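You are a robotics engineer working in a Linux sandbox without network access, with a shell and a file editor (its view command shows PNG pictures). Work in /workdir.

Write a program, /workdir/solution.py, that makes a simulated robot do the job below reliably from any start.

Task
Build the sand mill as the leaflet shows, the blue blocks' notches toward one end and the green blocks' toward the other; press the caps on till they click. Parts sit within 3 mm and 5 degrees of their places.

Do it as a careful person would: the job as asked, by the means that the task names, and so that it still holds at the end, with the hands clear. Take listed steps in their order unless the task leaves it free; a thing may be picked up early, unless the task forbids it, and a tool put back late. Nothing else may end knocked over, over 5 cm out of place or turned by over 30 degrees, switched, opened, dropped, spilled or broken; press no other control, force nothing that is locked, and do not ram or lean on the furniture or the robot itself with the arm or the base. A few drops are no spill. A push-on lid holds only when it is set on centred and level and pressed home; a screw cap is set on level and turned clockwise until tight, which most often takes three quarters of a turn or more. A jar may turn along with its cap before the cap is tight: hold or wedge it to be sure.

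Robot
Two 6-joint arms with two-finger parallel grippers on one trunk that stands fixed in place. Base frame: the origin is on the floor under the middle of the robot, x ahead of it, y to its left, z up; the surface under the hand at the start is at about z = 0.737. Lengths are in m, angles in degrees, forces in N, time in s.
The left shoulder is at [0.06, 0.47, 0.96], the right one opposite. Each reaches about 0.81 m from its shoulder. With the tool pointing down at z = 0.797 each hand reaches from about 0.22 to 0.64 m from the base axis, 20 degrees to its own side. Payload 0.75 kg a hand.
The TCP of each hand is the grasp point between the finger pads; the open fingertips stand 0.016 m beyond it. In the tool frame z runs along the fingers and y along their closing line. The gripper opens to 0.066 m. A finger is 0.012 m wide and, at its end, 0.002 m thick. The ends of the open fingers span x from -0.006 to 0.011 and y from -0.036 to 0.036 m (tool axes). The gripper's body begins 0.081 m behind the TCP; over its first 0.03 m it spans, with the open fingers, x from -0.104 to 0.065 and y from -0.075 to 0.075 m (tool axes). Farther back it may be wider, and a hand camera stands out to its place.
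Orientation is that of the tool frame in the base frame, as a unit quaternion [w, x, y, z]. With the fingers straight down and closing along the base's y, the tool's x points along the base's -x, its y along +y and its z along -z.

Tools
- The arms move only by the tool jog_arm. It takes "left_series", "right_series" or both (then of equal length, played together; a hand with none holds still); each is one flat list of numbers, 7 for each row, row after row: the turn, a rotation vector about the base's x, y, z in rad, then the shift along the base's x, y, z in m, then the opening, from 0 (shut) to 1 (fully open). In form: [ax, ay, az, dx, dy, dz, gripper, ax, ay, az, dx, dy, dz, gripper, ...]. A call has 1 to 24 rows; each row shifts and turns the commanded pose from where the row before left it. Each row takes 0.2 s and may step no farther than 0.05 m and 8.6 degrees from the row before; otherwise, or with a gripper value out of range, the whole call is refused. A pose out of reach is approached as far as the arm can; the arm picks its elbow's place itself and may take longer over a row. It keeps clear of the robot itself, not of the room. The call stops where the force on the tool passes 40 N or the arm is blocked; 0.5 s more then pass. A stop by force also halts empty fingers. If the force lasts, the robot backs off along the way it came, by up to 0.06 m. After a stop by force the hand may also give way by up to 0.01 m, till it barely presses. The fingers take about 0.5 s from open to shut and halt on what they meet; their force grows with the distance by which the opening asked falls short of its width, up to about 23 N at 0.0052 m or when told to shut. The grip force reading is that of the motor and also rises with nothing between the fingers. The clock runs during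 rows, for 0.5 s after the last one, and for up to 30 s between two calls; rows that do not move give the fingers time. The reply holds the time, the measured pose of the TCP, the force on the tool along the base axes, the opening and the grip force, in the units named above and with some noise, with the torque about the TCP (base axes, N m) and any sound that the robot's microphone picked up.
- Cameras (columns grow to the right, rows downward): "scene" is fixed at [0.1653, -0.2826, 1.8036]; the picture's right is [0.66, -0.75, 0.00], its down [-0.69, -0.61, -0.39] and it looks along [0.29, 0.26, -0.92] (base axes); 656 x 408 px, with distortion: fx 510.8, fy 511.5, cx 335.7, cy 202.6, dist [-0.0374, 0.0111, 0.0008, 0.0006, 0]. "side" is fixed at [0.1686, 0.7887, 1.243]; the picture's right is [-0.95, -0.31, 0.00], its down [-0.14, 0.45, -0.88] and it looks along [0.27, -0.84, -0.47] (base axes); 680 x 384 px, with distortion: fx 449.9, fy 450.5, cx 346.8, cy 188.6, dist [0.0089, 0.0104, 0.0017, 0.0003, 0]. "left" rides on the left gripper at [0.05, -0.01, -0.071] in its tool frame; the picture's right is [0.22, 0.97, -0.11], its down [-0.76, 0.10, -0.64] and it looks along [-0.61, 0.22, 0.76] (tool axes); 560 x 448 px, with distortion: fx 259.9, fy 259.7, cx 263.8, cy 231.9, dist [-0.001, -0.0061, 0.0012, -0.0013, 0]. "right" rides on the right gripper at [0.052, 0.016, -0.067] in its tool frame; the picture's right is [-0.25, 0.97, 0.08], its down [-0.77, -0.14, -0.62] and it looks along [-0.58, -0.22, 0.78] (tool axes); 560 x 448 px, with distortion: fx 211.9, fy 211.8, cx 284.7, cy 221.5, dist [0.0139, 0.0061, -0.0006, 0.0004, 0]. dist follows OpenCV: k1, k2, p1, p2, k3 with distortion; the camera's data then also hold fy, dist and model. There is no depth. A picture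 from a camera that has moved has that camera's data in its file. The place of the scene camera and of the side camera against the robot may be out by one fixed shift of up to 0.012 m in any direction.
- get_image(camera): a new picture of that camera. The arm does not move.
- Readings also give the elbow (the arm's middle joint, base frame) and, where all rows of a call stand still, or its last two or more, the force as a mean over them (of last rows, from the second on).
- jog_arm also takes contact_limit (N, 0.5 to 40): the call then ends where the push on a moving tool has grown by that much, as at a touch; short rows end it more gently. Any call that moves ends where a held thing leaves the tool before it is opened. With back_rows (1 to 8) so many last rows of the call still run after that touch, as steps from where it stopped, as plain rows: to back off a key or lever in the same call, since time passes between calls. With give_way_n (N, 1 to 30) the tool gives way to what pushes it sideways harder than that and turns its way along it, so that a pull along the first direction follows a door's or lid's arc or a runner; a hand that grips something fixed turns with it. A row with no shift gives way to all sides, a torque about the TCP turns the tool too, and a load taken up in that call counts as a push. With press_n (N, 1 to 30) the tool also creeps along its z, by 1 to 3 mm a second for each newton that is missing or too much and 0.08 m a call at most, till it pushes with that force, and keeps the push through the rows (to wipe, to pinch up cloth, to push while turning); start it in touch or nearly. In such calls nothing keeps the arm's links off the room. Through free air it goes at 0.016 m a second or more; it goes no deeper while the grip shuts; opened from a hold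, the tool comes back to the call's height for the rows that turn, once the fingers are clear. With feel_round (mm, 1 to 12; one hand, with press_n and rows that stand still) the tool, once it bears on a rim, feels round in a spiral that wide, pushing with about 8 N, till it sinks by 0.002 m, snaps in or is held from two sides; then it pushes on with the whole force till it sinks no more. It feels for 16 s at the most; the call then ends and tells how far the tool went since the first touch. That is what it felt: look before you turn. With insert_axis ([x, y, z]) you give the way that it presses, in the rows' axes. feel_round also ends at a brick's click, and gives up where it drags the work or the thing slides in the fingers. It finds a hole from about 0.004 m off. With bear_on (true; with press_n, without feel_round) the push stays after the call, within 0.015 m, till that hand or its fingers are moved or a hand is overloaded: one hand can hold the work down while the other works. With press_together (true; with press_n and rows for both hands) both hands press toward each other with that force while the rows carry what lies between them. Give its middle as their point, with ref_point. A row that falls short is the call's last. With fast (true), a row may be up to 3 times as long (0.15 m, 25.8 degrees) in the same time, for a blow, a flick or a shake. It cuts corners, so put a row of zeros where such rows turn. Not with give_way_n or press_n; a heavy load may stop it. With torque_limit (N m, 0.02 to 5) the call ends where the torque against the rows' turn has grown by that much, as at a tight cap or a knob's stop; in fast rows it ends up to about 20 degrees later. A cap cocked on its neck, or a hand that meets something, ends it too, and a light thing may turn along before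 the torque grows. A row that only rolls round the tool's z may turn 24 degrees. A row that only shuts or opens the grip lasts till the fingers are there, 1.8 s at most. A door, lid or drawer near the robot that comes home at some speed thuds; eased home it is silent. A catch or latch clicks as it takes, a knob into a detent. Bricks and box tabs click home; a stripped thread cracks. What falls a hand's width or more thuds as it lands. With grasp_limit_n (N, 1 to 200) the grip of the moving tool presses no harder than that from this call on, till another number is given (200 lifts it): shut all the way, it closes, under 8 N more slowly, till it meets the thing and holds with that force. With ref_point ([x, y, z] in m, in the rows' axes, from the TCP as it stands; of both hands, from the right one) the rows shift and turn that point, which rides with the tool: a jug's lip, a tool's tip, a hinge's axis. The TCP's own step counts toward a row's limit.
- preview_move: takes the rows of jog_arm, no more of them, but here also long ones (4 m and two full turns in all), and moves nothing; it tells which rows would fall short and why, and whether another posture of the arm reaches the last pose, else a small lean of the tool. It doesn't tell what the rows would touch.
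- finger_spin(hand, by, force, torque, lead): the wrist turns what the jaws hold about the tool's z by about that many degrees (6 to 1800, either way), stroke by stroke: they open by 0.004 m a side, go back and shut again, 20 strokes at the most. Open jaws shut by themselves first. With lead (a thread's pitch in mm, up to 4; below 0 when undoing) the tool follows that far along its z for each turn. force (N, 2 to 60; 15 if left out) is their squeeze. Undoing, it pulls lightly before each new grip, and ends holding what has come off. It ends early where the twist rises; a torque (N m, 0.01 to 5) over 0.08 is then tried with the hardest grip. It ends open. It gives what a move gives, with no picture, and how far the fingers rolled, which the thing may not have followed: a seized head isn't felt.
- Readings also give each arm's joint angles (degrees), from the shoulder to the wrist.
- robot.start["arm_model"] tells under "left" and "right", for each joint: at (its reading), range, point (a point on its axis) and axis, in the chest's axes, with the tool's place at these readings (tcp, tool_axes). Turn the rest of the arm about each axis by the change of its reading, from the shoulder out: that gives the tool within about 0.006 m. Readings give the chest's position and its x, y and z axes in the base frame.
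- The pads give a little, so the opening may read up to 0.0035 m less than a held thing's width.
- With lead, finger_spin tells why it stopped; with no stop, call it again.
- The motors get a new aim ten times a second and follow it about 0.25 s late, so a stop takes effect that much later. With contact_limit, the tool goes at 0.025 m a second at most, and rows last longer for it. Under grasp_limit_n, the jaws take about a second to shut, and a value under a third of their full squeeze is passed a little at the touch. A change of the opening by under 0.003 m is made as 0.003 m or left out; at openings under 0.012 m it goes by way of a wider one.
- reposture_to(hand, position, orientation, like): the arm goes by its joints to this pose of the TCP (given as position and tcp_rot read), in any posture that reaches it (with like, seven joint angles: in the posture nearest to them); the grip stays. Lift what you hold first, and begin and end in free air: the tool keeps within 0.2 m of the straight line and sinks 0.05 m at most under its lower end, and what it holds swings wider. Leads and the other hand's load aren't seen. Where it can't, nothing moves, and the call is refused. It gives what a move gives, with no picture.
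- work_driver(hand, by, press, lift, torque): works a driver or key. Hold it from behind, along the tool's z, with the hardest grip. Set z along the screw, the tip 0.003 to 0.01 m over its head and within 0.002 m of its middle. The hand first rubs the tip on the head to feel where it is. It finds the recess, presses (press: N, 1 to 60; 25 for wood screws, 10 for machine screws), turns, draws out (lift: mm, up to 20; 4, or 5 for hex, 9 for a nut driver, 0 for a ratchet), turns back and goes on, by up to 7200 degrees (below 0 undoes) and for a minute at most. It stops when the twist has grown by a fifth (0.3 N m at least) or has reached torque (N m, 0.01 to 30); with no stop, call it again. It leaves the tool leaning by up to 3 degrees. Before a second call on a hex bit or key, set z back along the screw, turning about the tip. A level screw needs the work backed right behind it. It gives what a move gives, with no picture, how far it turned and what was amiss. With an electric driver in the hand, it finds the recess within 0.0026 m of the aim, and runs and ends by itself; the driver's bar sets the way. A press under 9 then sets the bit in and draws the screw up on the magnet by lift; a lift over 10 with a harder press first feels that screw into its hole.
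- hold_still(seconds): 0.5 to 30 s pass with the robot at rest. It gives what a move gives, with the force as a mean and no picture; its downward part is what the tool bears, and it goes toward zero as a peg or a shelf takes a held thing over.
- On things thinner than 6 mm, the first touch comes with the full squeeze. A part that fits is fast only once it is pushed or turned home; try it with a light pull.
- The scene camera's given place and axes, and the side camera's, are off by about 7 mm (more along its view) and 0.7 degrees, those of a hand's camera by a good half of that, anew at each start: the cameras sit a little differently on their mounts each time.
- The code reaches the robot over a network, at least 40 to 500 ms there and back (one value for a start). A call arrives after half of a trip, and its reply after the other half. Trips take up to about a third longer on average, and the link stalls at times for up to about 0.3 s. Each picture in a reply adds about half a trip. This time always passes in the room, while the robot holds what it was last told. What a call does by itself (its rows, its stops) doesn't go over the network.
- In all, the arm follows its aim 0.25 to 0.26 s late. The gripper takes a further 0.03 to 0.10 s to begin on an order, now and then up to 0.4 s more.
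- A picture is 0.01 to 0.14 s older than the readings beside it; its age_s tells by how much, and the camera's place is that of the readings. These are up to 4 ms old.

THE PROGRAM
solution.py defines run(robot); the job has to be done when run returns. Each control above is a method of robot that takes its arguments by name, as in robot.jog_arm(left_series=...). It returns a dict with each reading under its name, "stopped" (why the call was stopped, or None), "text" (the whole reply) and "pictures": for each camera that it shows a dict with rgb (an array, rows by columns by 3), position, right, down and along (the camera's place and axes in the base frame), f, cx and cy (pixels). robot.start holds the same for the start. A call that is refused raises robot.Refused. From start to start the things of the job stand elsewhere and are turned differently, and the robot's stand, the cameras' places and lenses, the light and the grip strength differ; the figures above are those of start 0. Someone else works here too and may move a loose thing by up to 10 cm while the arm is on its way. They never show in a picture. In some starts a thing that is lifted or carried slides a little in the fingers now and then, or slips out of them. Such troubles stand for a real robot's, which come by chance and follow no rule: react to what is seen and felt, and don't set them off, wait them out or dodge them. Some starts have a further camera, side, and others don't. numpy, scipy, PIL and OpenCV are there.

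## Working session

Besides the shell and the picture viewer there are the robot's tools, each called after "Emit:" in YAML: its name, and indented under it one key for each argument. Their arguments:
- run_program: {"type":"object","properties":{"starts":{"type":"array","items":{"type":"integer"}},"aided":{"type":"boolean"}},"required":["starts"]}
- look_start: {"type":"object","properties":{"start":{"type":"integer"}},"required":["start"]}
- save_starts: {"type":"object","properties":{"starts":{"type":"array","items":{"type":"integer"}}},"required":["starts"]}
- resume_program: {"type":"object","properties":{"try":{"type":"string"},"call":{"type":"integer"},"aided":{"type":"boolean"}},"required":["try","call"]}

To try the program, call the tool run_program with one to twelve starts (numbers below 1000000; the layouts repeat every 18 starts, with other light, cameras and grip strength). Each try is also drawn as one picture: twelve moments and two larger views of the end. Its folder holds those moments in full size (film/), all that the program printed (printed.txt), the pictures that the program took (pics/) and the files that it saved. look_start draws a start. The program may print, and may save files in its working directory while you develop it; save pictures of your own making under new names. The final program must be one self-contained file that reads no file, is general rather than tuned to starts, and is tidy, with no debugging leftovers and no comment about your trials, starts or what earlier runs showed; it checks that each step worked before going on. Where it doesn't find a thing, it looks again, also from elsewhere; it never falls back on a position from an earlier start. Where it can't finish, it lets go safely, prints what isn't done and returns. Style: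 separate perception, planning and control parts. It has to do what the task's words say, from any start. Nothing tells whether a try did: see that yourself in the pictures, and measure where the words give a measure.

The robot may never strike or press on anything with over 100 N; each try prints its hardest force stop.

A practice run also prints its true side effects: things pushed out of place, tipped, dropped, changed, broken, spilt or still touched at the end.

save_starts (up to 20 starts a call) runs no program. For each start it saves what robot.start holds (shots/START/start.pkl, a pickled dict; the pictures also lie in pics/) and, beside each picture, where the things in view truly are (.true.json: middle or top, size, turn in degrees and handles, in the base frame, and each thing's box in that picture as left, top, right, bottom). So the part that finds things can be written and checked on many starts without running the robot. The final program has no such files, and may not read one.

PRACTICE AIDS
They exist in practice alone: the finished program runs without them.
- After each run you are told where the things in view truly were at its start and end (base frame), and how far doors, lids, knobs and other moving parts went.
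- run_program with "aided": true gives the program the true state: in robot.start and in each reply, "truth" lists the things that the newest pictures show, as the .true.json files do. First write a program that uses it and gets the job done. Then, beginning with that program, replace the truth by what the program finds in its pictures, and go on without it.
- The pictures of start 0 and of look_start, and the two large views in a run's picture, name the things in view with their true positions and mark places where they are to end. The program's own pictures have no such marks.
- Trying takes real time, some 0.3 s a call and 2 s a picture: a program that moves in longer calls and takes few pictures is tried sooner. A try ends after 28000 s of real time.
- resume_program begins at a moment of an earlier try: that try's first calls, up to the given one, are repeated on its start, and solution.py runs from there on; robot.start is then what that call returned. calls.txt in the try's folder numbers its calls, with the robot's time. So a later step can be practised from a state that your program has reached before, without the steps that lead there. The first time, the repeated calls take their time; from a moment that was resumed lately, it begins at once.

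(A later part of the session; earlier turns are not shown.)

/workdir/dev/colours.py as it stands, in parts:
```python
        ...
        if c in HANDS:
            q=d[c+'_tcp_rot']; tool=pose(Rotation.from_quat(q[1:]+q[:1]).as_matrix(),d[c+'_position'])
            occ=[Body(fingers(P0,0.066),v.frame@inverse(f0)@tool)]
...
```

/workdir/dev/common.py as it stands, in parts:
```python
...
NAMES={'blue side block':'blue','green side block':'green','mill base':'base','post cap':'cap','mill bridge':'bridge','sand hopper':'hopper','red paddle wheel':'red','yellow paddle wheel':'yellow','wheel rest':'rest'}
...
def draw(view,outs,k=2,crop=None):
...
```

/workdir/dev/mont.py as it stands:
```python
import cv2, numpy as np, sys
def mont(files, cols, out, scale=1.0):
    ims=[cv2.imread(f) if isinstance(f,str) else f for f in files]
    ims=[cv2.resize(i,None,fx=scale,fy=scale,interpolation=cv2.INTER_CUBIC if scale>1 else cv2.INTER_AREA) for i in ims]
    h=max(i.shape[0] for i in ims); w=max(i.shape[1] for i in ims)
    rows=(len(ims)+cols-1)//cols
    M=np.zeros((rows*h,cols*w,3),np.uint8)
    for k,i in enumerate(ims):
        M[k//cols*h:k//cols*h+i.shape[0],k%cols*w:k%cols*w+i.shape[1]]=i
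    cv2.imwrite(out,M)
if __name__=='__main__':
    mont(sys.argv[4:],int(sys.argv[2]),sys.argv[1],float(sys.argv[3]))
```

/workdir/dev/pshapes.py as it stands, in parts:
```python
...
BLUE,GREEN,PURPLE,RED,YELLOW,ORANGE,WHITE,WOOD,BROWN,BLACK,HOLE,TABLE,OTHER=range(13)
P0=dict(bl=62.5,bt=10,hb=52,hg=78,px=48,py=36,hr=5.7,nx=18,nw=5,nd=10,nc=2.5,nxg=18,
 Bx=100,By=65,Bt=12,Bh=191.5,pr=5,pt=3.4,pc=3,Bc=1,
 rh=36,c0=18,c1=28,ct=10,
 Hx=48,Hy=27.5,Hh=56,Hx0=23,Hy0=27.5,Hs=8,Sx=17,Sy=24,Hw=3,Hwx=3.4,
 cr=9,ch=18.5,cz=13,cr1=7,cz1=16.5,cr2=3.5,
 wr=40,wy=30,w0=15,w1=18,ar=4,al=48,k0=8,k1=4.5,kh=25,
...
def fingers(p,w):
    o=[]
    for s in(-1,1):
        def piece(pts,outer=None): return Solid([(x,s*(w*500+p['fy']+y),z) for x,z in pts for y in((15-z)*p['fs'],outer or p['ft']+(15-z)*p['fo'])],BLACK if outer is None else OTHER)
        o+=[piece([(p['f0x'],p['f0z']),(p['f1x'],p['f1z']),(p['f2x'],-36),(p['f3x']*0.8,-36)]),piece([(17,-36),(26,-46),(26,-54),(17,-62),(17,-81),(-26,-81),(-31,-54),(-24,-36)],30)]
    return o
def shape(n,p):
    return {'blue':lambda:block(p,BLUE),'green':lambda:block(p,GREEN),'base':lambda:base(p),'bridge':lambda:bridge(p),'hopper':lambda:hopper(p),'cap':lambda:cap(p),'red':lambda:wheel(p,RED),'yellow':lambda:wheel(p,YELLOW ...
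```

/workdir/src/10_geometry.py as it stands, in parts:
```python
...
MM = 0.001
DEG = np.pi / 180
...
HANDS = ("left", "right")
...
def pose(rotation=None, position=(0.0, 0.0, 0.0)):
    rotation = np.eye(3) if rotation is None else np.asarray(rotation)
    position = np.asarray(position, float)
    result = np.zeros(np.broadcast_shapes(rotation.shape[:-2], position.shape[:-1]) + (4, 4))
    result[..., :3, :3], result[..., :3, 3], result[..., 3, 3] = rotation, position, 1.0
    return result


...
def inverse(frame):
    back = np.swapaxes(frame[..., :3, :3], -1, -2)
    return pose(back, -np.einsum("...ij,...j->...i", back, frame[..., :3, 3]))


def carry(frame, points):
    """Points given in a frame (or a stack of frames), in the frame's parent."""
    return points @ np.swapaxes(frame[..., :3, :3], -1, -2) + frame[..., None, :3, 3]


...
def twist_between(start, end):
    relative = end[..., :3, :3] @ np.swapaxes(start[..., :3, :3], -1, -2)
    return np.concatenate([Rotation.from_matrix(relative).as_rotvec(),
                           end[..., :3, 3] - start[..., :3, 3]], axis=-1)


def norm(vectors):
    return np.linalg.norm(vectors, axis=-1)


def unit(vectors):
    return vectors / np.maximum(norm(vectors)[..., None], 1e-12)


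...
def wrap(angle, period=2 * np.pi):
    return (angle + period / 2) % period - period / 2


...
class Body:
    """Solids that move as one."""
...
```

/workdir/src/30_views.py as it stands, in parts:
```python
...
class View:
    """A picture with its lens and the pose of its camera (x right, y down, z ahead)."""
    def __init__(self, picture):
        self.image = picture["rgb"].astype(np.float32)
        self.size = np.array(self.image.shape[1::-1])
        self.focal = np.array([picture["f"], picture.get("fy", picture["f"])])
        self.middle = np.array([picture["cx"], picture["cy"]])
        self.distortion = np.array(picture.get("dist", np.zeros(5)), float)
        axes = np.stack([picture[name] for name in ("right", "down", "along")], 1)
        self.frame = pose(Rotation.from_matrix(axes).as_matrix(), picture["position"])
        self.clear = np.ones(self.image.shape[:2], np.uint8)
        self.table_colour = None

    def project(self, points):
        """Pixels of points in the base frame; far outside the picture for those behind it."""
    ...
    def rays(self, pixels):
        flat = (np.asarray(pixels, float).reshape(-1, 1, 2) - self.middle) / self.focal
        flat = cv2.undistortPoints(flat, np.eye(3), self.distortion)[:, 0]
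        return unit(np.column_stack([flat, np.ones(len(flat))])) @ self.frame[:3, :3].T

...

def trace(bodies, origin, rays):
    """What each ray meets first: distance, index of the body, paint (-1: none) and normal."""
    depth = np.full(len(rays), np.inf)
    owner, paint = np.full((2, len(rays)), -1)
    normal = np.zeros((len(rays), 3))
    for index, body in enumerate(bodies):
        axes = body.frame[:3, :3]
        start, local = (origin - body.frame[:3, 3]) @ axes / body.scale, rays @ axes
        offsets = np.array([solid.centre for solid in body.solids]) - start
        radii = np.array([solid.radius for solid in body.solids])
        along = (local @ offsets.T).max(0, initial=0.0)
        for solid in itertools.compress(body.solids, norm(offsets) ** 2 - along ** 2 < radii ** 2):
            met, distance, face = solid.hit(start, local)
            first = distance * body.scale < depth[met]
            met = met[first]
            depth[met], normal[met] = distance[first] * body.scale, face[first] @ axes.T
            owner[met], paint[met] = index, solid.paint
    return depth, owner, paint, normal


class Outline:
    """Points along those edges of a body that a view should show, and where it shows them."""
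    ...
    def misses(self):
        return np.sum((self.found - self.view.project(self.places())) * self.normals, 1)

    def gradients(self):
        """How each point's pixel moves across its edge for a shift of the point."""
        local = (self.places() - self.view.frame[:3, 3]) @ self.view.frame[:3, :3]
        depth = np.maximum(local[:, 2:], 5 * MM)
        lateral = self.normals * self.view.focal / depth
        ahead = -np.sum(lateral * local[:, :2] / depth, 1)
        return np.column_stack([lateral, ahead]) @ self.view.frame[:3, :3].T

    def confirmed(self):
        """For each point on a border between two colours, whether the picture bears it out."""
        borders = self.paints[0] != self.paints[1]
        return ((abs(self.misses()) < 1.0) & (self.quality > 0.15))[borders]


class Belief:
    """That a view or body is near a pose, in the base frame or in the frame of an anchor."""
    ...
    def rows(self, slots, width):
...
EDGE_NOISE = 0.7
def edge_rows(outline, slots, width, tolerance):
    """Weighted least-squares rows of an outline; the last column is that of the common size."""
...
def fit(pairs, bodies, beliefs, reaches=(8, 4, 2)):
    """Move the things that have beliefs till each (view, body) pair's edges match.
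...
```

View /workdir/out/a.png

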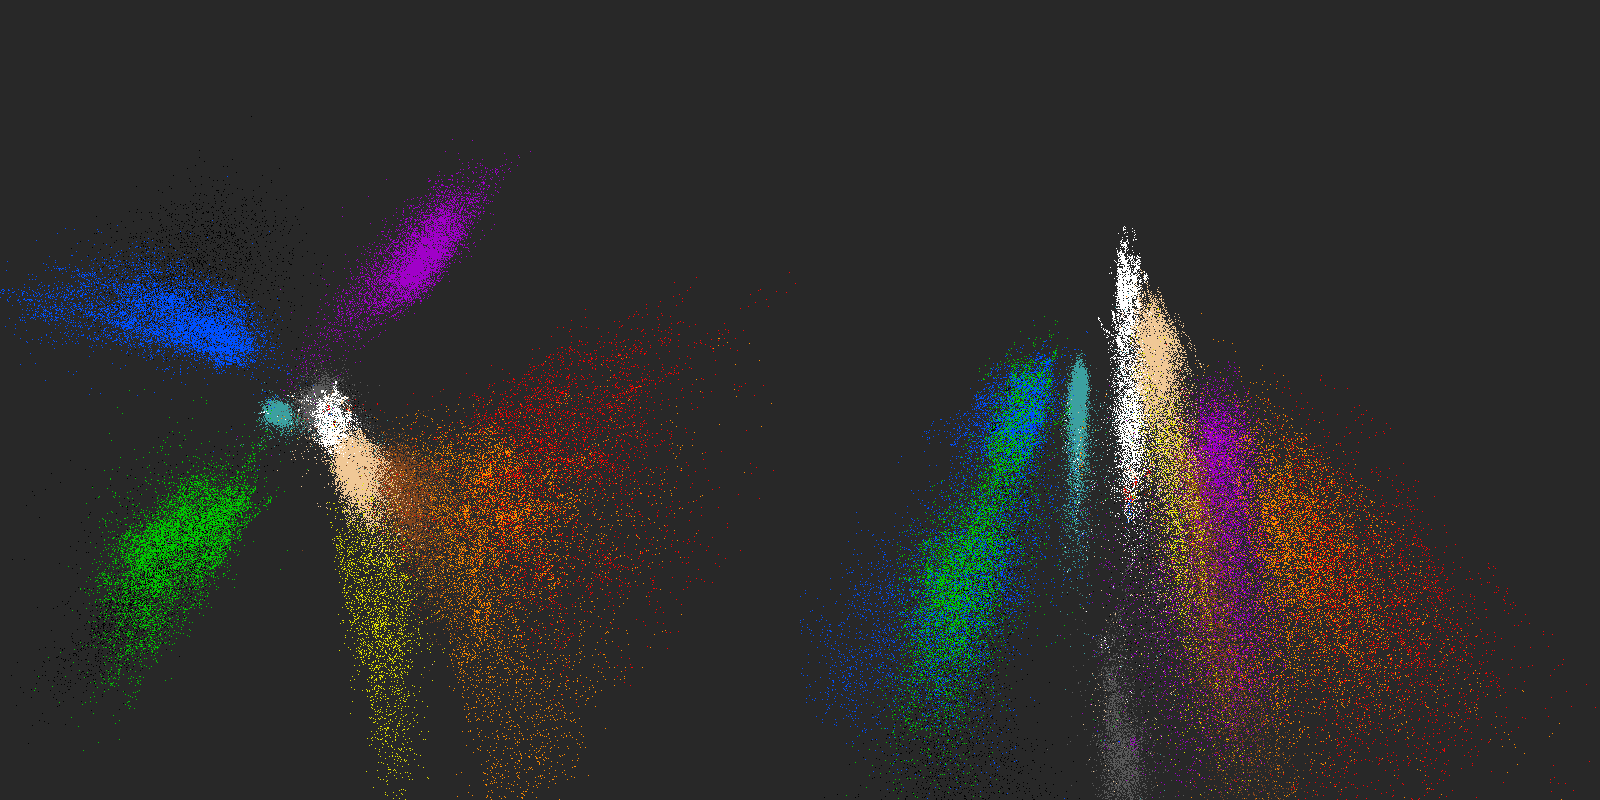

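```bash
cd /workdir; export OMP_NUM_THREADS=1 OPENBLAS_NUM_THREADS=1; cat > src/25_colours.py <<'E'


# =====================================================================================
# Perception: colours, told relative to the table top so that a camera's cast drops out
# =====================================================================================

TABLE_TINT = np.array([-0.19, -0.05, 4.94], np.float32)
PAINTS = np.array([
    # hue, its half range, least and most saturation, least and most brightness
    (147, 24, 0.31, 9.00, -3.0, 1.0),    # blue
    (226, 20, 0.36, 9.00, -3.0, 1.0),    # green
    (62, 32, 0.26, 9.00, -3.0, 1.0),     # purple
    (-10, 38, 0.58, 9.00, -3.0, 1.0),    # red
    (-80, 12, 0.50, 9.00, -3.0, 1.0),    # yellow
    (-32, 34, 0.50, 9.00, -3.0, 1.0),    # orange
    (-20, 100, -1.0, 0.23, -0.7, 2.0),   # white
    (-60, 26, 0.17, 0.75, -1.2, 1.0),    # wood
    (-45, 22, 0.30, 0.90, -2.2, 0.3),    # brown
    (0, 360, -1.0, 0.30, -9.0, -0.55),   # black
    (0, 360, -1.0, 9.00, -9.0, -0.2),    # hole
    (195, 26, 0.10, 0.30, -1.0, 0.5),    # table
    (0, 360, -1.0, 9.00, -9.0, 9.0),     # other
], np.float32)


def tint(colours):
    """Log red / green, log blue / green and log brightness."""
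    logs = np.log(colours + np.float32(10))
    return np.stack([logs[..., 0] - logs[..., 1], logs[..., 2] - logs[..., 1], logs.mean(-1)], -1)


def likeness(colours, paint, table_colour):
    """From 0 to 1, how much the colours look like the paint."""
    table = TABLE_TINT if table_colour is None else tint(table_colour)
    red, blue, light = np.moveaxis(tint(colours) - np.append(0.85 * (table - TABLE_TINT)[:2], table[2]), -1, 0)
    hue, spread, palest, deepest, darkest, lightest = np.moveaxis(PAINTS[paint], -1, 0)
    depth = np.hypot(red, blue)
    margin = np.minimum.reduce([
        (spread - abs(wrap(np.degrees(np.arctan2(blue, red)) - hue, 360))) / 12,
        (depth - palest) / 0.1, (deepest - depth) / 0.1, (light - darkest) / 0.3, (lightest - light) / 0.3])
    return np.clip(margin + 0.5, 0, 1)
E
python3 - <<'E'
s=open('src/30_views.py').read()
s=s.replace('''        self.table_colour = None
''','''        self.table_colour = None
        self.paint_maps = {}
''')
s=s.replace('''

def trace(''','''
    def paint_map(self, paint):
        """+1 where the picture shows the paint, -1 where not, about 0 where the robot is in the way."""
        if paint not in self.paint_maps:
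            smooth = cv2.GaussianBlur(self.image, (0, 0), 0.7)
            robot = 0 if paint == BLACK else np.maximum(likeness(smooth, BLACK, self.table_colour), 1 - self.clear)
            alike = 2 * likeness(smooth, paint, self.table_colour) - 1
            self.paint_maps[paint] = (alike * (1 - robot) - 0.15 * robot).astype(np.float32)
        return self.paint_maps[paint]


def trace(''',1)
s+='''

def patch(view, body, bodies, count=1200):
    """A grid of the pixels that a body should cover, with their paints and the area of each."""
    corners = view.project(carry(body.frame, body.corners()))
    low, high = np.maximum(corners.min(0), -20), np.minimum(corners.max(0), view.size + 20)
    if np.any(high - low < 2):
        return np.zeros((0, 2), int), np.zeros(0, int), 1
    step = max(1, int(np.sqrt(np.prod(high - low) / count) + 0.5))
    grid = np.mgrid[int(low[0]):int(high[0]) + 1:step, int(low[1]):int(high[1]) + 1:step].reshape(2, -1).T
    _, owner, paint, _ = trace(bodies, view.frame[:3, 3], view.rays(grid))
    seen = (owner == bodies.index(body)) & (paint != OTHER) & (paint != HOLE)
    return grid[seen], paint[seen], step * step


def best_shift(view, body, bodies, radius):
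    """The shift in the picture that lays the body best over its colours, and the pixels so won."""
    pixels, paints, area = patch(view, body, bodies)
    best, gain = np.zeros(2, int), 0.0
    if not len(pixels):
        return best, gain
    coarse = max(1, int(radius / 6))
    for step, span in ((coarse, int(radius / coarse)), (1, coarse // 2 + 1)):
        shifts = best + step * np.mgrid[-span:span + 1, -span:span + 1].reshape(2, -1).T
        gains = -1e-3 * norm(shifts)
        for paint in np.unique(paints):
            spots = pixels[paints == paint] + shifts[:, None]
            held = spots.clip(0, view.size - 1)
            gains += np.where((held == spots).all(-1), view.paint_map(paint)[held[..., 1], held[..., 0]], -0.15).sum(1)
        best, gain = shifts[gains.argmax()], gains.max() * area
    return best, gain


def middle(body):
    corners = body.corners()
    return carry(body.frame, (corners.min(0) + corners.max(0))[None] / 2)[0]
'''
open('src/30_views.py','w').write(s)
E
cat > dev/boot.py <<'E'
for f in ['src/10_geometry.py','dev/pshapes.py','src/25_colours.py','src/30_views.py','dev/common.py']: exec(compile(open('/workdir/'+f).read(),f,'exec'))
np.set_printoptions(precision=2,suppress=True,linewidth=170)
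if os.path.exists('/workdir/out/P.json'): P0.update(json.load(open('/workdir/out/P.json')))
SHP={n:shape(n,P0) for n in NAMES.values()}
U=np.array([1/DEG]*3+[1000]*3)
def toolof(o,h):
    q=o[h+'_tcp_rot']; return pose(Rotation.from_quat(q[1:]+q[:1]).as_matrix(),o[h+'_position'])
def tablecol(v):
    t=tint(v.image).reshape(-1,3); m=(t[:,0]<-0.03)&(t[:,0]>-0.4)&(abs(t[:,1]+0.05)<0.25)&(t[:,2]>4.3)
    return np.median(v.image.reshape(-1,3)[m],0).astype(np.float32)
def dpoints(pts,s0,s1):
    def near(S):
        e=np.vstack([s.edges for s in S]); d=e[:,1]-e[:,0]
        t=(np.einsum('nej,ej->ne',pts[:,None]-e[:,0],d)/np.sum(d*d,1)).clip(0,1); c=e[:,0]+t[...,None]*d
        return c,norm(c-pts[:,None]),np.concatenate([[i]*len(s.edges) for i,s in enumerate(S)]),unit(d)
    c,ds,own,u=near(s0); k=ds.argmin(1); c1,d1,own1,u1=near(s1)
    d1=d1+(own1!=own[k][:,None])+(abs(u[k]@u1.T)<0.98)
    return c1[np.arange(len(pts)),d1.argmin(1)]-pts
def shapefit(items,keys,P,reaches=(4,3,2,2,1.5,1.5),sig=3.0):
    # items: (view, body, bodies, maker, beliefs)
    for reach in reaches:
        H=np.eye(len(keys))/sig**2; g=np.zeros(len(keys)); cache={}; outs=[]
        for v,b,bodies,mk,bel in items:
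            if mk not in cache: cache[mk]=(mk(P),[mk({**P,k:P[k]+(0.001 if abs(P[k])<0.6 and k!='fy' else 0.02)}) for k in keys])
            b.solids=cache[mk][0]
            o=fit([(v,b)],bodies,bel,(reach,))[0]; outs.append(o)
            if len(o.points)<5: continue
            sl={bel[0].thing:slice(0,6)}; A,r=edge_rows(o,sl,7,reach*0.4); A=A[:,:6]
            w=np.sqrt(o.quality)/(1+(o.misses()/(reach*0.4))**2)/EDGE_NOISE; G=o.gradients()@b.frame[:3,:3]*b.scale
            S=np.stack([np.sum(G*dpoints(o.points,b.solids,s1),1)*w/(0.001 if abs(P[k])<0.6 and k!='fy' else 0.02) for k,s1 in zip(keys,cache[mk][1])],1)
            A2,r2=bel[0].rows(sl,6); A=np.vstack([A,A2]); r=np.r_[r,r2]; S=np.vstack([S,np.zeros((6,len(keys)))])
            S=S-A@np.linalg.lstsq(A,S,rcond=None)[0]; H+=S.T@S; g+=S.T@r
        d=np.linalg.solve(H,g)
        for k,x in zip(keys,d): P[k]+=float(np.clip(x*1.3,-2,2))
    print({k:(round(P[k],3),round(float(s),2)) for k,s in zip(keys,np.sqrt(np.diag(np.linalg.inv(H))))},np.concatenate([o.confirmed() for o in outs]).mean().round(2))
    return outs
E
cat > dev/fit_fingers.py <<'E'
exec(open('/workdir/dev/boot.py').read())
P=dict(P0); items=[]; mks={}; meta=[]
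def add(p,o,h):
    v=View(p); v.table_colour=tablecol(v); v.frame=inverse(toolof(o,h))@v.frame; w=round(o[h+'_grip_width'],3); f0=v.frame
    mk=mks.setdefault(w,lambda P:fingers(P,w)); b=Body(mk(P),pose()); bel=[Belief(v,0.25*DEG,2.5*MM)]
    fit([(v,b)],[b],bel,(30,15,8,4)); items.append((v,b,[b],mk,bel)); meta.append(f0)
L=pickle.load(open('/workdir/runs/006_start16/log.pkl','rb'))
for i in (0,1,2,3,18,19,20,21): add(L[i][2],L[i][1],L[i][0])
for s in range(56):
    d=pickle.load(open(f'/workdir/shots/{s}/start.pkl','rb'))
    for h in HANDS: add(d['pictures'][h],d,h)
outs=shapefit(items,['f0x','f0z','f1x','f1z','fy','fs','ft','fo','f2x','f3x'],P,(8,6,4,4,3,3,2,2,2,2,2))
tw=np.array([twist_between(f,i[0].frame)*U for f,i in zip(meta,items)]); print(tw[:8],tw[8:].mean(0),tw[8:].std(0),abs(tw).max(0))
json.dump(P,open('/workdir/out/P.json','w'))
mont([draw(items[i][0],outs,2,(420,300)) for i in (0,2,5,7)],2,'/workdir/out/a.png')
E
time python3 dev/fit_fingers.py
```

```text
{'f0x': (6.947, 0.24), 'f0z': (21.475, 0.15), 'f1x': (-3.099, 0.25), 'f1z': (21.439, 0.16), 'fy': (1.453, 0.09), 'fs': (0.089, 0.0), 'ft': (3.718, 0.06), 'fo': (0.365, 0.0), 'f2x': (19.908, 0.22), 'f3x': (-28.349, 0.33)} 0.86
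[[-0.1  -0.   -0.34  2.44  1.39  3.78]
 [ 0.15  0.32 -0.45  2.47  1.38  2.36]
 [ 0.29  0.6  -0.57  2.11  1.65  2.16]
 [-0.23  0.32  0.08  4.61  1.89 -0.35]
 [-0.1  -0.26  0.2   2.87  5.76 -3.36]
 [-0.24 -0.01  0.27  2.49  5.55 -3.35]
 [-0.04  0.64  0.07  0.94  4.77 -2.85]
 [-0.06 -0.01  0.06 -0.58  3.96 -1.13]] [-0.04 -0.03  0.01 -0.08  0.74  3.28] [0.22 0.25 0.25 3.41 2.99 3.85] [ 0.66  0.76  0.66 13.29  7.4  12.63]
real	0m28.848s
user	0m28.398s
sys	0m0.436s
```

View /workdir/out/a.png

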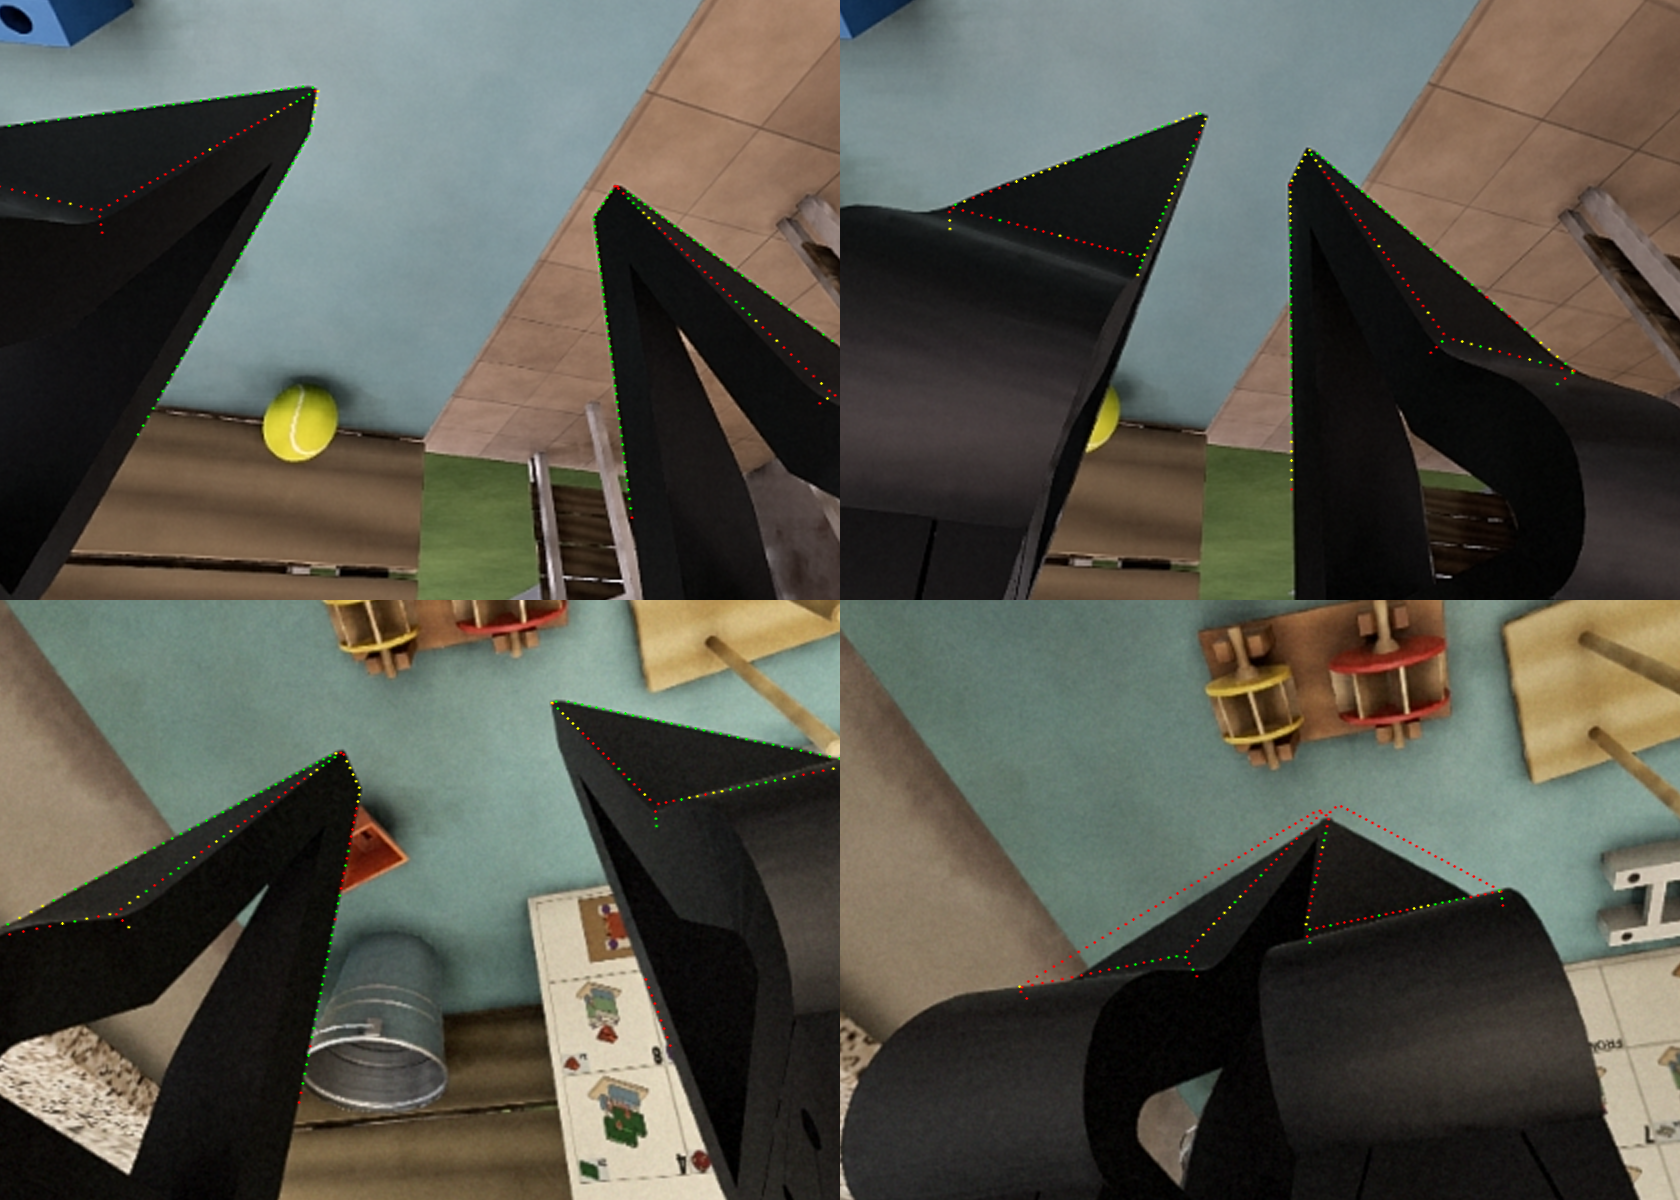

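```bash
cd /workdir; export OMP_NUM_THREADS=1 OPENBLAS_NUM_THREADS=1; cat > dev/fit_fingers.py <<'E'
exec(open('/workdir/dev/boot.py').read())
P=dict(P0)
# measure silhouette points once, then solve for three straight lines per finger
groups=[]
def meas(p,o,h):
    v=View(p); v.table_colour=tablecol(v); v.frame=inverse(toolof(o,h))@v.frame; w=round(o[h+'_grip_width'],3); f0=v.frame
    b=Body(fingers(P,w),pose()); bel=[Belief(v,0.25*DEG,2.5*MM)]
    old=Outline.search
    def s2(self,r): old(self,r); self.quality=self.quality*(self.paints.min(0)<0)
    Outline.search=s2
    o=fit([(v,b)],[b],bel,(30,15,8,4,3))[0]; Outline.search=old
    k=(o.quality>0.3)&(abs(o.misses())<2); X=o.points[k]*1000; t=o.tangents[k]
    kind=np.where(abs(t[:,0])>0.8,2,np.where(abs(t[:,1])>0.8,-1,np.where(X[:,0]>2,0,1)))
    inner=abs(X[:,1])-w*500-P['fy']-(15-X[:,2])*P['fs']<0.3
    ok=(kind>=0)&(X[:,2]>-28)&(inner==(kind>0))&((kind==2)&(abs(X[:,0]-2)<3.5)|(kind!=2)&(X[:,2]<18))
    v.frame=f0
    return f0,v.rays(o.found[k][ok]),kind[ok],np.sign(X[ok,1]),np.full(ok.sum(),w)
L=pickle.load(open('/workdir/runs/006_start16/log.pkl','rb'))
for ids in ((0,1,2),(18,19,20)):
    m=[meas(L[i][2],L[i][1],L[i][0]) for i in ids]; groups.append([m[0][0]]+[np.concatenate([x[k] for x in m]) for k in range(1,5)])
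for s in range(56):
    d=pickle.load(open(f'/workdir/shots/{s}/start.pkl','rb'))
    for h in HANDS: groups.append(meas(d['pictures'][h],d,h))
def resid(g,x,c):
    f0,rays,kind,side,w=g
    A=np.array([[x[0],x[1],15],[x[4],x[5],15],[0,x[8],x[9]]])*MM; B=np.array([[x[2],x[3],-36],[x[6],x[7],-36],[10,x[8],x[10]]])*MM
    def pl(Q): Q=Q[kind].copy(); Q[:,1]=(Q[:,1]+w/2)*side; return Q-f0[:3,3]-c[3:]*MM
    n=unit(np.cross(pl(A),pl(B))); r=np.sum(n*(rays@Rotation.from_rotvec(c[:3]*DEG).as_matrix().T),1)*250/0.25
    return np.r_[r/np.sqrt(1+abs(r)/2),c/([0.25]*3+[2.5]*3)]
x=np.array([6,3,18,23,-6,1,-23,5,1,16,16.]); C=np.zeros((len(groups),6))
for it in range(25):
    H=np.eye(11)*0.01; gg=np.zeros(11); rs=[]
    for i,g in enumerate(groups):
        r=least_squares(lambda c:resid(g,x,c),C[i],max_nfev=4); C[i]=r.x; rs.append(np.sqrt(np.mean(r.fun**2)))
        S=np.stack([(resid(g,x+e*1e-3,C[i])-r.fun)/1e-3 for e in np.eye(11)],1); S-=r.jac@np.linalg.lstsq(r.jac,S,rcond=None)[0]
        wt=(10 if i<2 else 1)*(rs[-1]<1.0 or it<6); H+=wt*S.T@S; gg-=wt*S.T@r.fun
    x+=np.linalg.solve(H,gg)
print(x,np.sqrt(np.diag(np.linalg.inv(H)))); print(C[:2],C.mean(0),C.std(0),abs(C).max(0)); print(np.percentile(rs,[10,50,90,100]),rs[:2])
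E
time python3 dev/fit_fingers.py
```

```text
[ 12.1   -4.13  22.64  17.25   7.29  -3.86 -10.94   1.11  -3.13   8.11   8.07] [0.37 0.89 0.37 0.88 1.03 0.51 1.02 0.5  0.41 1.08 1.08]
[[-0.11  0.22 -0.7   2.7   2.73  0.75]
 [ 0.4   0.48  0.75  2.85  5.01 -5.25]] [-0.04  0.02  0.01  1.53  0.78  0.32] [0.24 0.24 0.25 3.11 2.78 3.72] [ 0.64  0.76  0.75 13.93  7.97 10.44]
[0.35 0.46 0.6  3.24] [np.float64(3.237755595026753), np.float64(2.7605448545637907)]
real	0m12.994s
user	0m12.710s
sys	0m0.276s
```

```bash
cd /workdir; export OMP_NUM_THREADS=1 OPENBLAS_NUM_THREADS=1; python3 - <<'E'
s=open('dev/fit_fingers.py').read()
s=s[:s.index('for it in range(25)')]+'''
x0=x.copy()
r=least_squares(lambda z:np.r_[resid(groups[0],z[:11],z[11:17]),resid(groups[1],z[:11],z[17:]),(z[:11]-x0)/5],np.r_[x,np.zeros(12)])
print(r.x,np.sqrt(np.mean(r.fun**2))); x=r.x[:11]; C[:2]=r.x[11:].reshape(2,6)
for it in range(30):
    H=np.eye(11)*0.3; gg=np.zeros(11); rs=[]
    for i,g in enumerate(groups):
        r=least_squares(lambda c:resid(g,x,c),C[i],method='lm'); C[i]=r.x; rs.append(np.sqrt(np.mean(r.fun**2)))
        S=np.stack([(resid(g,x+e*1e-5,C[i])-r.fun)/1e-5 for e in np.eye(11)],1); S-=r.jac@np.linalg.lstsq(r.jac,S,rcond=None)[0]
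        wt=(10 if i<2 else 1); H+=wt*S.T@S; gg-=wt*S.T@r.fun
    x+=np.linalg.solve(H,gg)
print(x,np.sqrt(np.diag(np.linalg.inv(H)))); print(C[:2],C.mean(0),C.std(0),abs(C).max(0)); print(np.percentile(rs,[10,50,90,100]),rs[:2])
'''
open('dev/fit_fingers.py','w').write(s)
E
time python3 dev/fit_fingers.py
```

```text
[  6.4    3.23  16.52  25.57  -5.1    0.18 -23.66   5.33  -0.11  18.03  18.05  -0.39  -0.08  -0.15   0.13   1.66   3.19   0.22   0.08   0.1    0.09   5.69  -4.43] 0.423000401828954
[  7.99   2.46  18.27  24.57  -2.27  -0.02 -20.8    5.11  -0.09  16.05  16.03] [0.22 0.1  0.22 0.1  0.23 0.03 0.23 0.03 0.02 0.22 0.22]
[[-0.37 -0.14 -0.14  2.27  1.69  1.17]
 [ 0.2  -0.    0.09  2.26  5.68 -6.43]] [-0.04  0.01  0.   -0.34  0.78  0.42] [0.25 0.22 0.23 3.44 2.91 4.12] [ 0.68  0.74  0.59 12.58  7.47 10.9 ]
[0.35 0.47 0.59 0.91] [np.float64(0.39077658857878766), np.float64(0.4821494461448244)]
real	0m13.689s
user	0m13.460s
sys	0m0.228s
```

```bash
cd /workdir && ls -la . src dev out runs && cat src/10_geometry.py src/25_colours.py
```

```text
.:
total 44
drwxr-xr-x  9 agent agent 4096 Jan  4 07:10 .
drwxr-xr-x 22 root  root  4096 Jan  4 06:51 ..
drwxr-xr-x  2 agent agent 4096 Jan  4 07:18 dev
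drwxr-xr-x  2 agent agent 4096 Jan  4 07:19 out
drwxr-xr-x  2 agent agent 4096 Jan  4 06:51 pics
drwxr-xr-x  6 agent agent 4096 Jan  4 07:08 runs
drwxr-xr-x 58 agent agent 4096 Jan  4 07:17 shots
-rw-r--r--  1 agent agent 5428 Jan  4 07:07 solution.py
drwxr-xr-x  2 agent agent 4096 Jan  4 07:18 src
drwxr-xr-x  3 agent agent 4096 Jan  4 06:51 start0

dev:
total 48
drwxr-xr-x 2 agent agent 4096 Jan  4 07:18 .
drwxr-xr-x 9 agent agent 4096 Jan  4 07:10 ..
-rw-r--r-- 1 agent agent 2512 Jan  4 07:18 boot.py
-rw-r--r-- 1 agent agent  813 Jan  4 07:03 cam.py
-rw-r--r-- 1 agent agent 1669 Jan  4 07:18 col2.py
-rw-r--r-- 1 agent agent 2091 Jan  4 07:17 colours.py
-rw-r--r-- 1 agent agent 1949 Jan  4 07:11 common.py
-rw-r--r-- 1 agent agent 2642 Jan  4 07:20 fit_fingers.py
-rw-r--r-- 1 agent agent 2630 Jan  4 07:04 kin0.py
-rw-r--r-- 1 agent agent 1430 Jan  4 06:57 lib0.py
-rw-r--r-- 1 agent agent  622 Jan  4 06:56 mont.py
-rw-r--r-- 1 agent agent 3496 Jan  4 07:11 pshapes.py

out:
total 212604
drwxr-xr-x 2 agent agent      4096 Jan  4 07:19 .
drwxr-xr-x 9 agent agent      4096 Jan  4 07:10 ..
-rw-r--r-- 1 agent agent       883 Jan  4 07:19 P.json
-rw-r--r-- 1 agent agent   2272750 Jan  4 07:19 a.png
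-rw-r--r-- 1 agent agent   3064864 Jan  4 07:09 b.png
-rw-r--r-- 1 agent agent   2748113 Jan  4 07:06 c.png
-rw-r--r-- 1 agent agent   9811379 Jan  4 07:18 cols.pkl
-rw-r--r-- 1 agent agent 199783014 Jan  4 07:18 labels.pkl

runs:
total 24
drwxr-xr-x 6 agent agent 4096 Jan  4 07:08 .
drwxr-xr-x 9 agent agent 4096 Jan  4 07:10 ..
drwxr-xr-x 4 agent agent 4096 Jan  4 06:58 002_start0
drwxr-xr-x 4 agent agent 4096 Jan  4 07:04 004_start0
drwxr-xr-x 4 agent agent 4096 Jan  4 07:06 005_start2
drwxr-xr-x 4 agent agent 4096 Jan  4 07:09 006_start16

src:
total 36
drwxr-xr-x 2 agent agent  4096 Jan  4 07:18 .
drwxr-xr-x 9 agent agent  4096 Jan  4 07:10 ..
-rw-r--r-- 1 agent agent  4909 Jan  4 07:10 10_geometry.py
-rw-r--r-- 1 agent agent  1977 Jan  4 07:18 25_colours.py
-rw-r--r-- 1 agent agent 13760 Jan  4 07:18 30_views.py
import itertools

import cv2
import numpy as np
from scipy.optimize import least_squares
from scipy.spatial import ConvexHull
from scipy.spatial.transform import Rotation

MM = 0.001
DEG = np.pi / 180
UP = np.array([0.0, 0.0, 1.0])
HANDS = ("left", "right")


# =====================================================================================
# Geometry: poses are 4 x 4 matrices; a twist is a turn and a shift in the base's axes
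# =====================================================================================

def pose(rotation=None, position=(0.0, 0.0, 0.0)):
    rotation = np.eye(3) if rotation is None else np.asarray(rotation)
    position = np.asarray(position, float)
    result = np.zeros(np.broadcast_shapes(rotation.shape[:-2], position.shape[:-1]) + (4, 4))
    result[..., :3, :3], result[..., :3, 3], result[..., 3, 3] = rotation, position, 1.0
    return result


def turn(axis, angle):
    """Rotation matrices about the x (0), y (1) or z (2) axis."""
    angle = np.asarray(angle, float)
    i, j = (axis + 1) % 3, (axis + 2) % 3
    result = np.zeros(angle.shape + (3, 3))
    result[..., axis, axis] = 1.0
    result[..., i, i] = result[..., j, j] = np.cos(angle)
    result[..., j, i] = np.sin(angle)
    result[..., i, j] = -np.sin(angle)
    return result


def inverse(frame):
    back = np.swapaxes(frame[..., :3, :3], -1, -2)
    return pose(back, -np.einsum("...ij,...j->...i", back, frame[..., :3, 3]))


def carry(frame, points):
    """Points given in a frame (or a stack of frames), in the frame's parent."""
    return points @ np.swapaxes(frame[..., :3, :3], -1, -2) + frame[..., None, :3, 3]


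def shifted(frame, offset):
    return pose(frame[..., :3, :3], frame[..., :3, 3] + offset)


def twisted(frame, twist):
    return pose(Rotation.from_rotvec(twist[..., :3]).as_matrix() @ frame[..., :3, :3],
                frame[..., :3, 3] + twist[..., 3:])


def twist_between(start, end):
    relative = end[..., :3, :3] @ np.swapaxes(start[..., :3, :3], -1, -2)
    return np.concatenate([Rotation.from_matrix(relative).as_rotvec(),
                           end[..., :3, 3] - start[..., :3, 3]], axis=-1)


def norm(vectors):
    return np.linalg.norm(vectors, axis=-1)


def unit(vectors):
    return vectors / np.maximum(norm(vectors)[..., None], 1e-12)


def heading(frame):
    return np.arctan2(frame[..., 1, 0], frame[..., 0, 0])


def wrap(angle, period=2 * np.pi):
    return (angle + period / 2) % period - period / 2


class Solid:
    """A convex piece of one paint, given by its corners in mm."""

    def __init__(self, corners, paint):
        points = np.asarray(corners, float) * MM
        hull = ConvexHull(points)
        self.paint = paint
        self.corners = points[hull.vertices]
        self.planes = hull.equations[np.unique(hull.equations.round(6), axis=0, return_index=True)[1]]
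        self.low, self.high = points.min(0), points.max(0)
        self.centre = (self.low + self.high) / 2
        self.radius = norm(points - self.centre).max()
        facet, side = np.nonzero(hull.neighbors > np.arange(len(hull.simplices))[:, None])
        normals = hull.equations[np.stack([facet, hull.neighbors[facet, side]], 1), :3]
        ends = np.stack([hull.simplices[facet, (side + k) % 3] for k in (1, 2)], 1)
        bent = np.sum(normals[:, 0] * normals[:, 1], 1) < 0.99999
        self.edges, self.edge_normals = points[ends[bent]], normals[bent]

    def hit(self, origin, rays):
        """Where unit rays enter the solid: their indices, distances and the faces' normals."""
        to_centre = self.centre - origin
        near = np.nonzero(to_centre @ to_centre - (rays @ to_centre) ** 2 < self.radius ** 2)[0]
        slope = rays[near] @ self.planes[:, :3].T
        slope[slope == 0] = 1e-12
        crossing = -(self.planes[:, :3] @ origin + self.planes[:, 3]) / slope
        entries = np.where(slope < 0, crossing, -np.inf)
        entry = entries.max(1)
        met = (entry > 0) & (entry < np.where(slope > 0, crossing, np.inf).min(1))
        return near[met], entry[met], self.planes[entries[met].argmax(1), :3]


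def box(xs, ys, zs, paint):
    return Solid(list(itertools.product(xs, ys, zs)), paint)


def prism(outline, ys, paint):
    return Solid([(x, y, z) for x, z in outline for y in ys], paint)


def lathe(profile, paint, at=(0, 0, 0), axis=2, sides=24):
    """A turned piece from (radius, height) pairs."""
    angles = np.arange(sides) * 2 * np.pi / sides
    points = np.array([(r * np.cos(a), r * np.sin(a), h) for r, h in profile for a in angles])
    return Solid(np.roll(points, axis - 2, axis=1) + at, paint)


class Body:
    """Solids that move as one."""

    def __init__(self, solids, frame=None, scale=1.0):
        self.solids = solids
        self.frame = frame
        self.scale = scale

    def corners(self):
        return self.scale * np.vstack([solid.corners for solid in self.solids])


# =====================================================================================
# Perception: colours, told relative to the table top so that a camera's cast drops out
# =====================================================================================

TABLE_TINT = np.array([-0.19, -0.05, 4.94], np.float32)
PAINTS = np.array([
    # hue, its half range, least and most saturation, least and most brightness
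    (147, 24, 0.31, 9.00, -3.0, 1.0),    # blue
    (226, 20, 0.36, 9.00, -3.0, 1.0),    # green
    (62, 32, 0.26, 9.00, -3.0, 1.0),     # purple
    (-10, 38, 0.58, 9.00, -3.0, 1.0),    # red
    (-80, 12, 0.50, 9.00, -3.0, 1.0),    # yellow
    (-32, 34, 0.50, 9.00, -3.0, 1.0),    # orange
    (-20, 100, -1.0, 0.23, -0.7, 2.0),   # white
    (-60, 26, 0.17, 0.75, -1.2, 1.0),    # wood
    (-45, 22, 0.30, 0.90, -2.2, 0.3),    # brown
    (0, 360, -1.0, 0.30, -9.0, -0.55),   # black
    (0, 360, -1.0, 9.00, -9.0, -0.2),    # hole
    (195, 26, 0.10, 0.30, -1.0, 0.5),    # table
    (0, 360, -1.0, 9.00, -9.0, 9.0),     # other
], np.float32)


def tint(colours):
    """Log red / green, log blue / green and log brightness."""
    logs = np.log(colours + np.float32(10))
    return np.stack([logs[..., 0] - logs[..., 1], logs[..., 2] - logs[..., 1], logs.mean(-1)], -1)


def likeness(colours, paint, table_colour):
    """From 0 to 1, how much the colours look like the paint."""
    table = TABLE_TINT if table_colour is None else tint(table_colour)
    red, blue, light = np.moveaxis(tint(colours) - np.append(0.85 * (table - TABLE_TINT)[:2], table[2]), -1, 0)
    hue, spread, palest, deepest, darkest, lightest = np.moveaxis(PAINTS[paint], -1, 0)
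    depth = np.hypot(red, blue)
    margin = np.minimum.reduce([
        (spread - abs(wrap(np.degrees(np.arctan2(blue, red)) - hue, 360))) / 12,
        (depth - palest) / 0.1, (deepest - depth) / 0.1, (light - darkest) / 0.3, (lightest - light) / 0.3])
    return np.clip(margin + 0.5, 0, 1)
```

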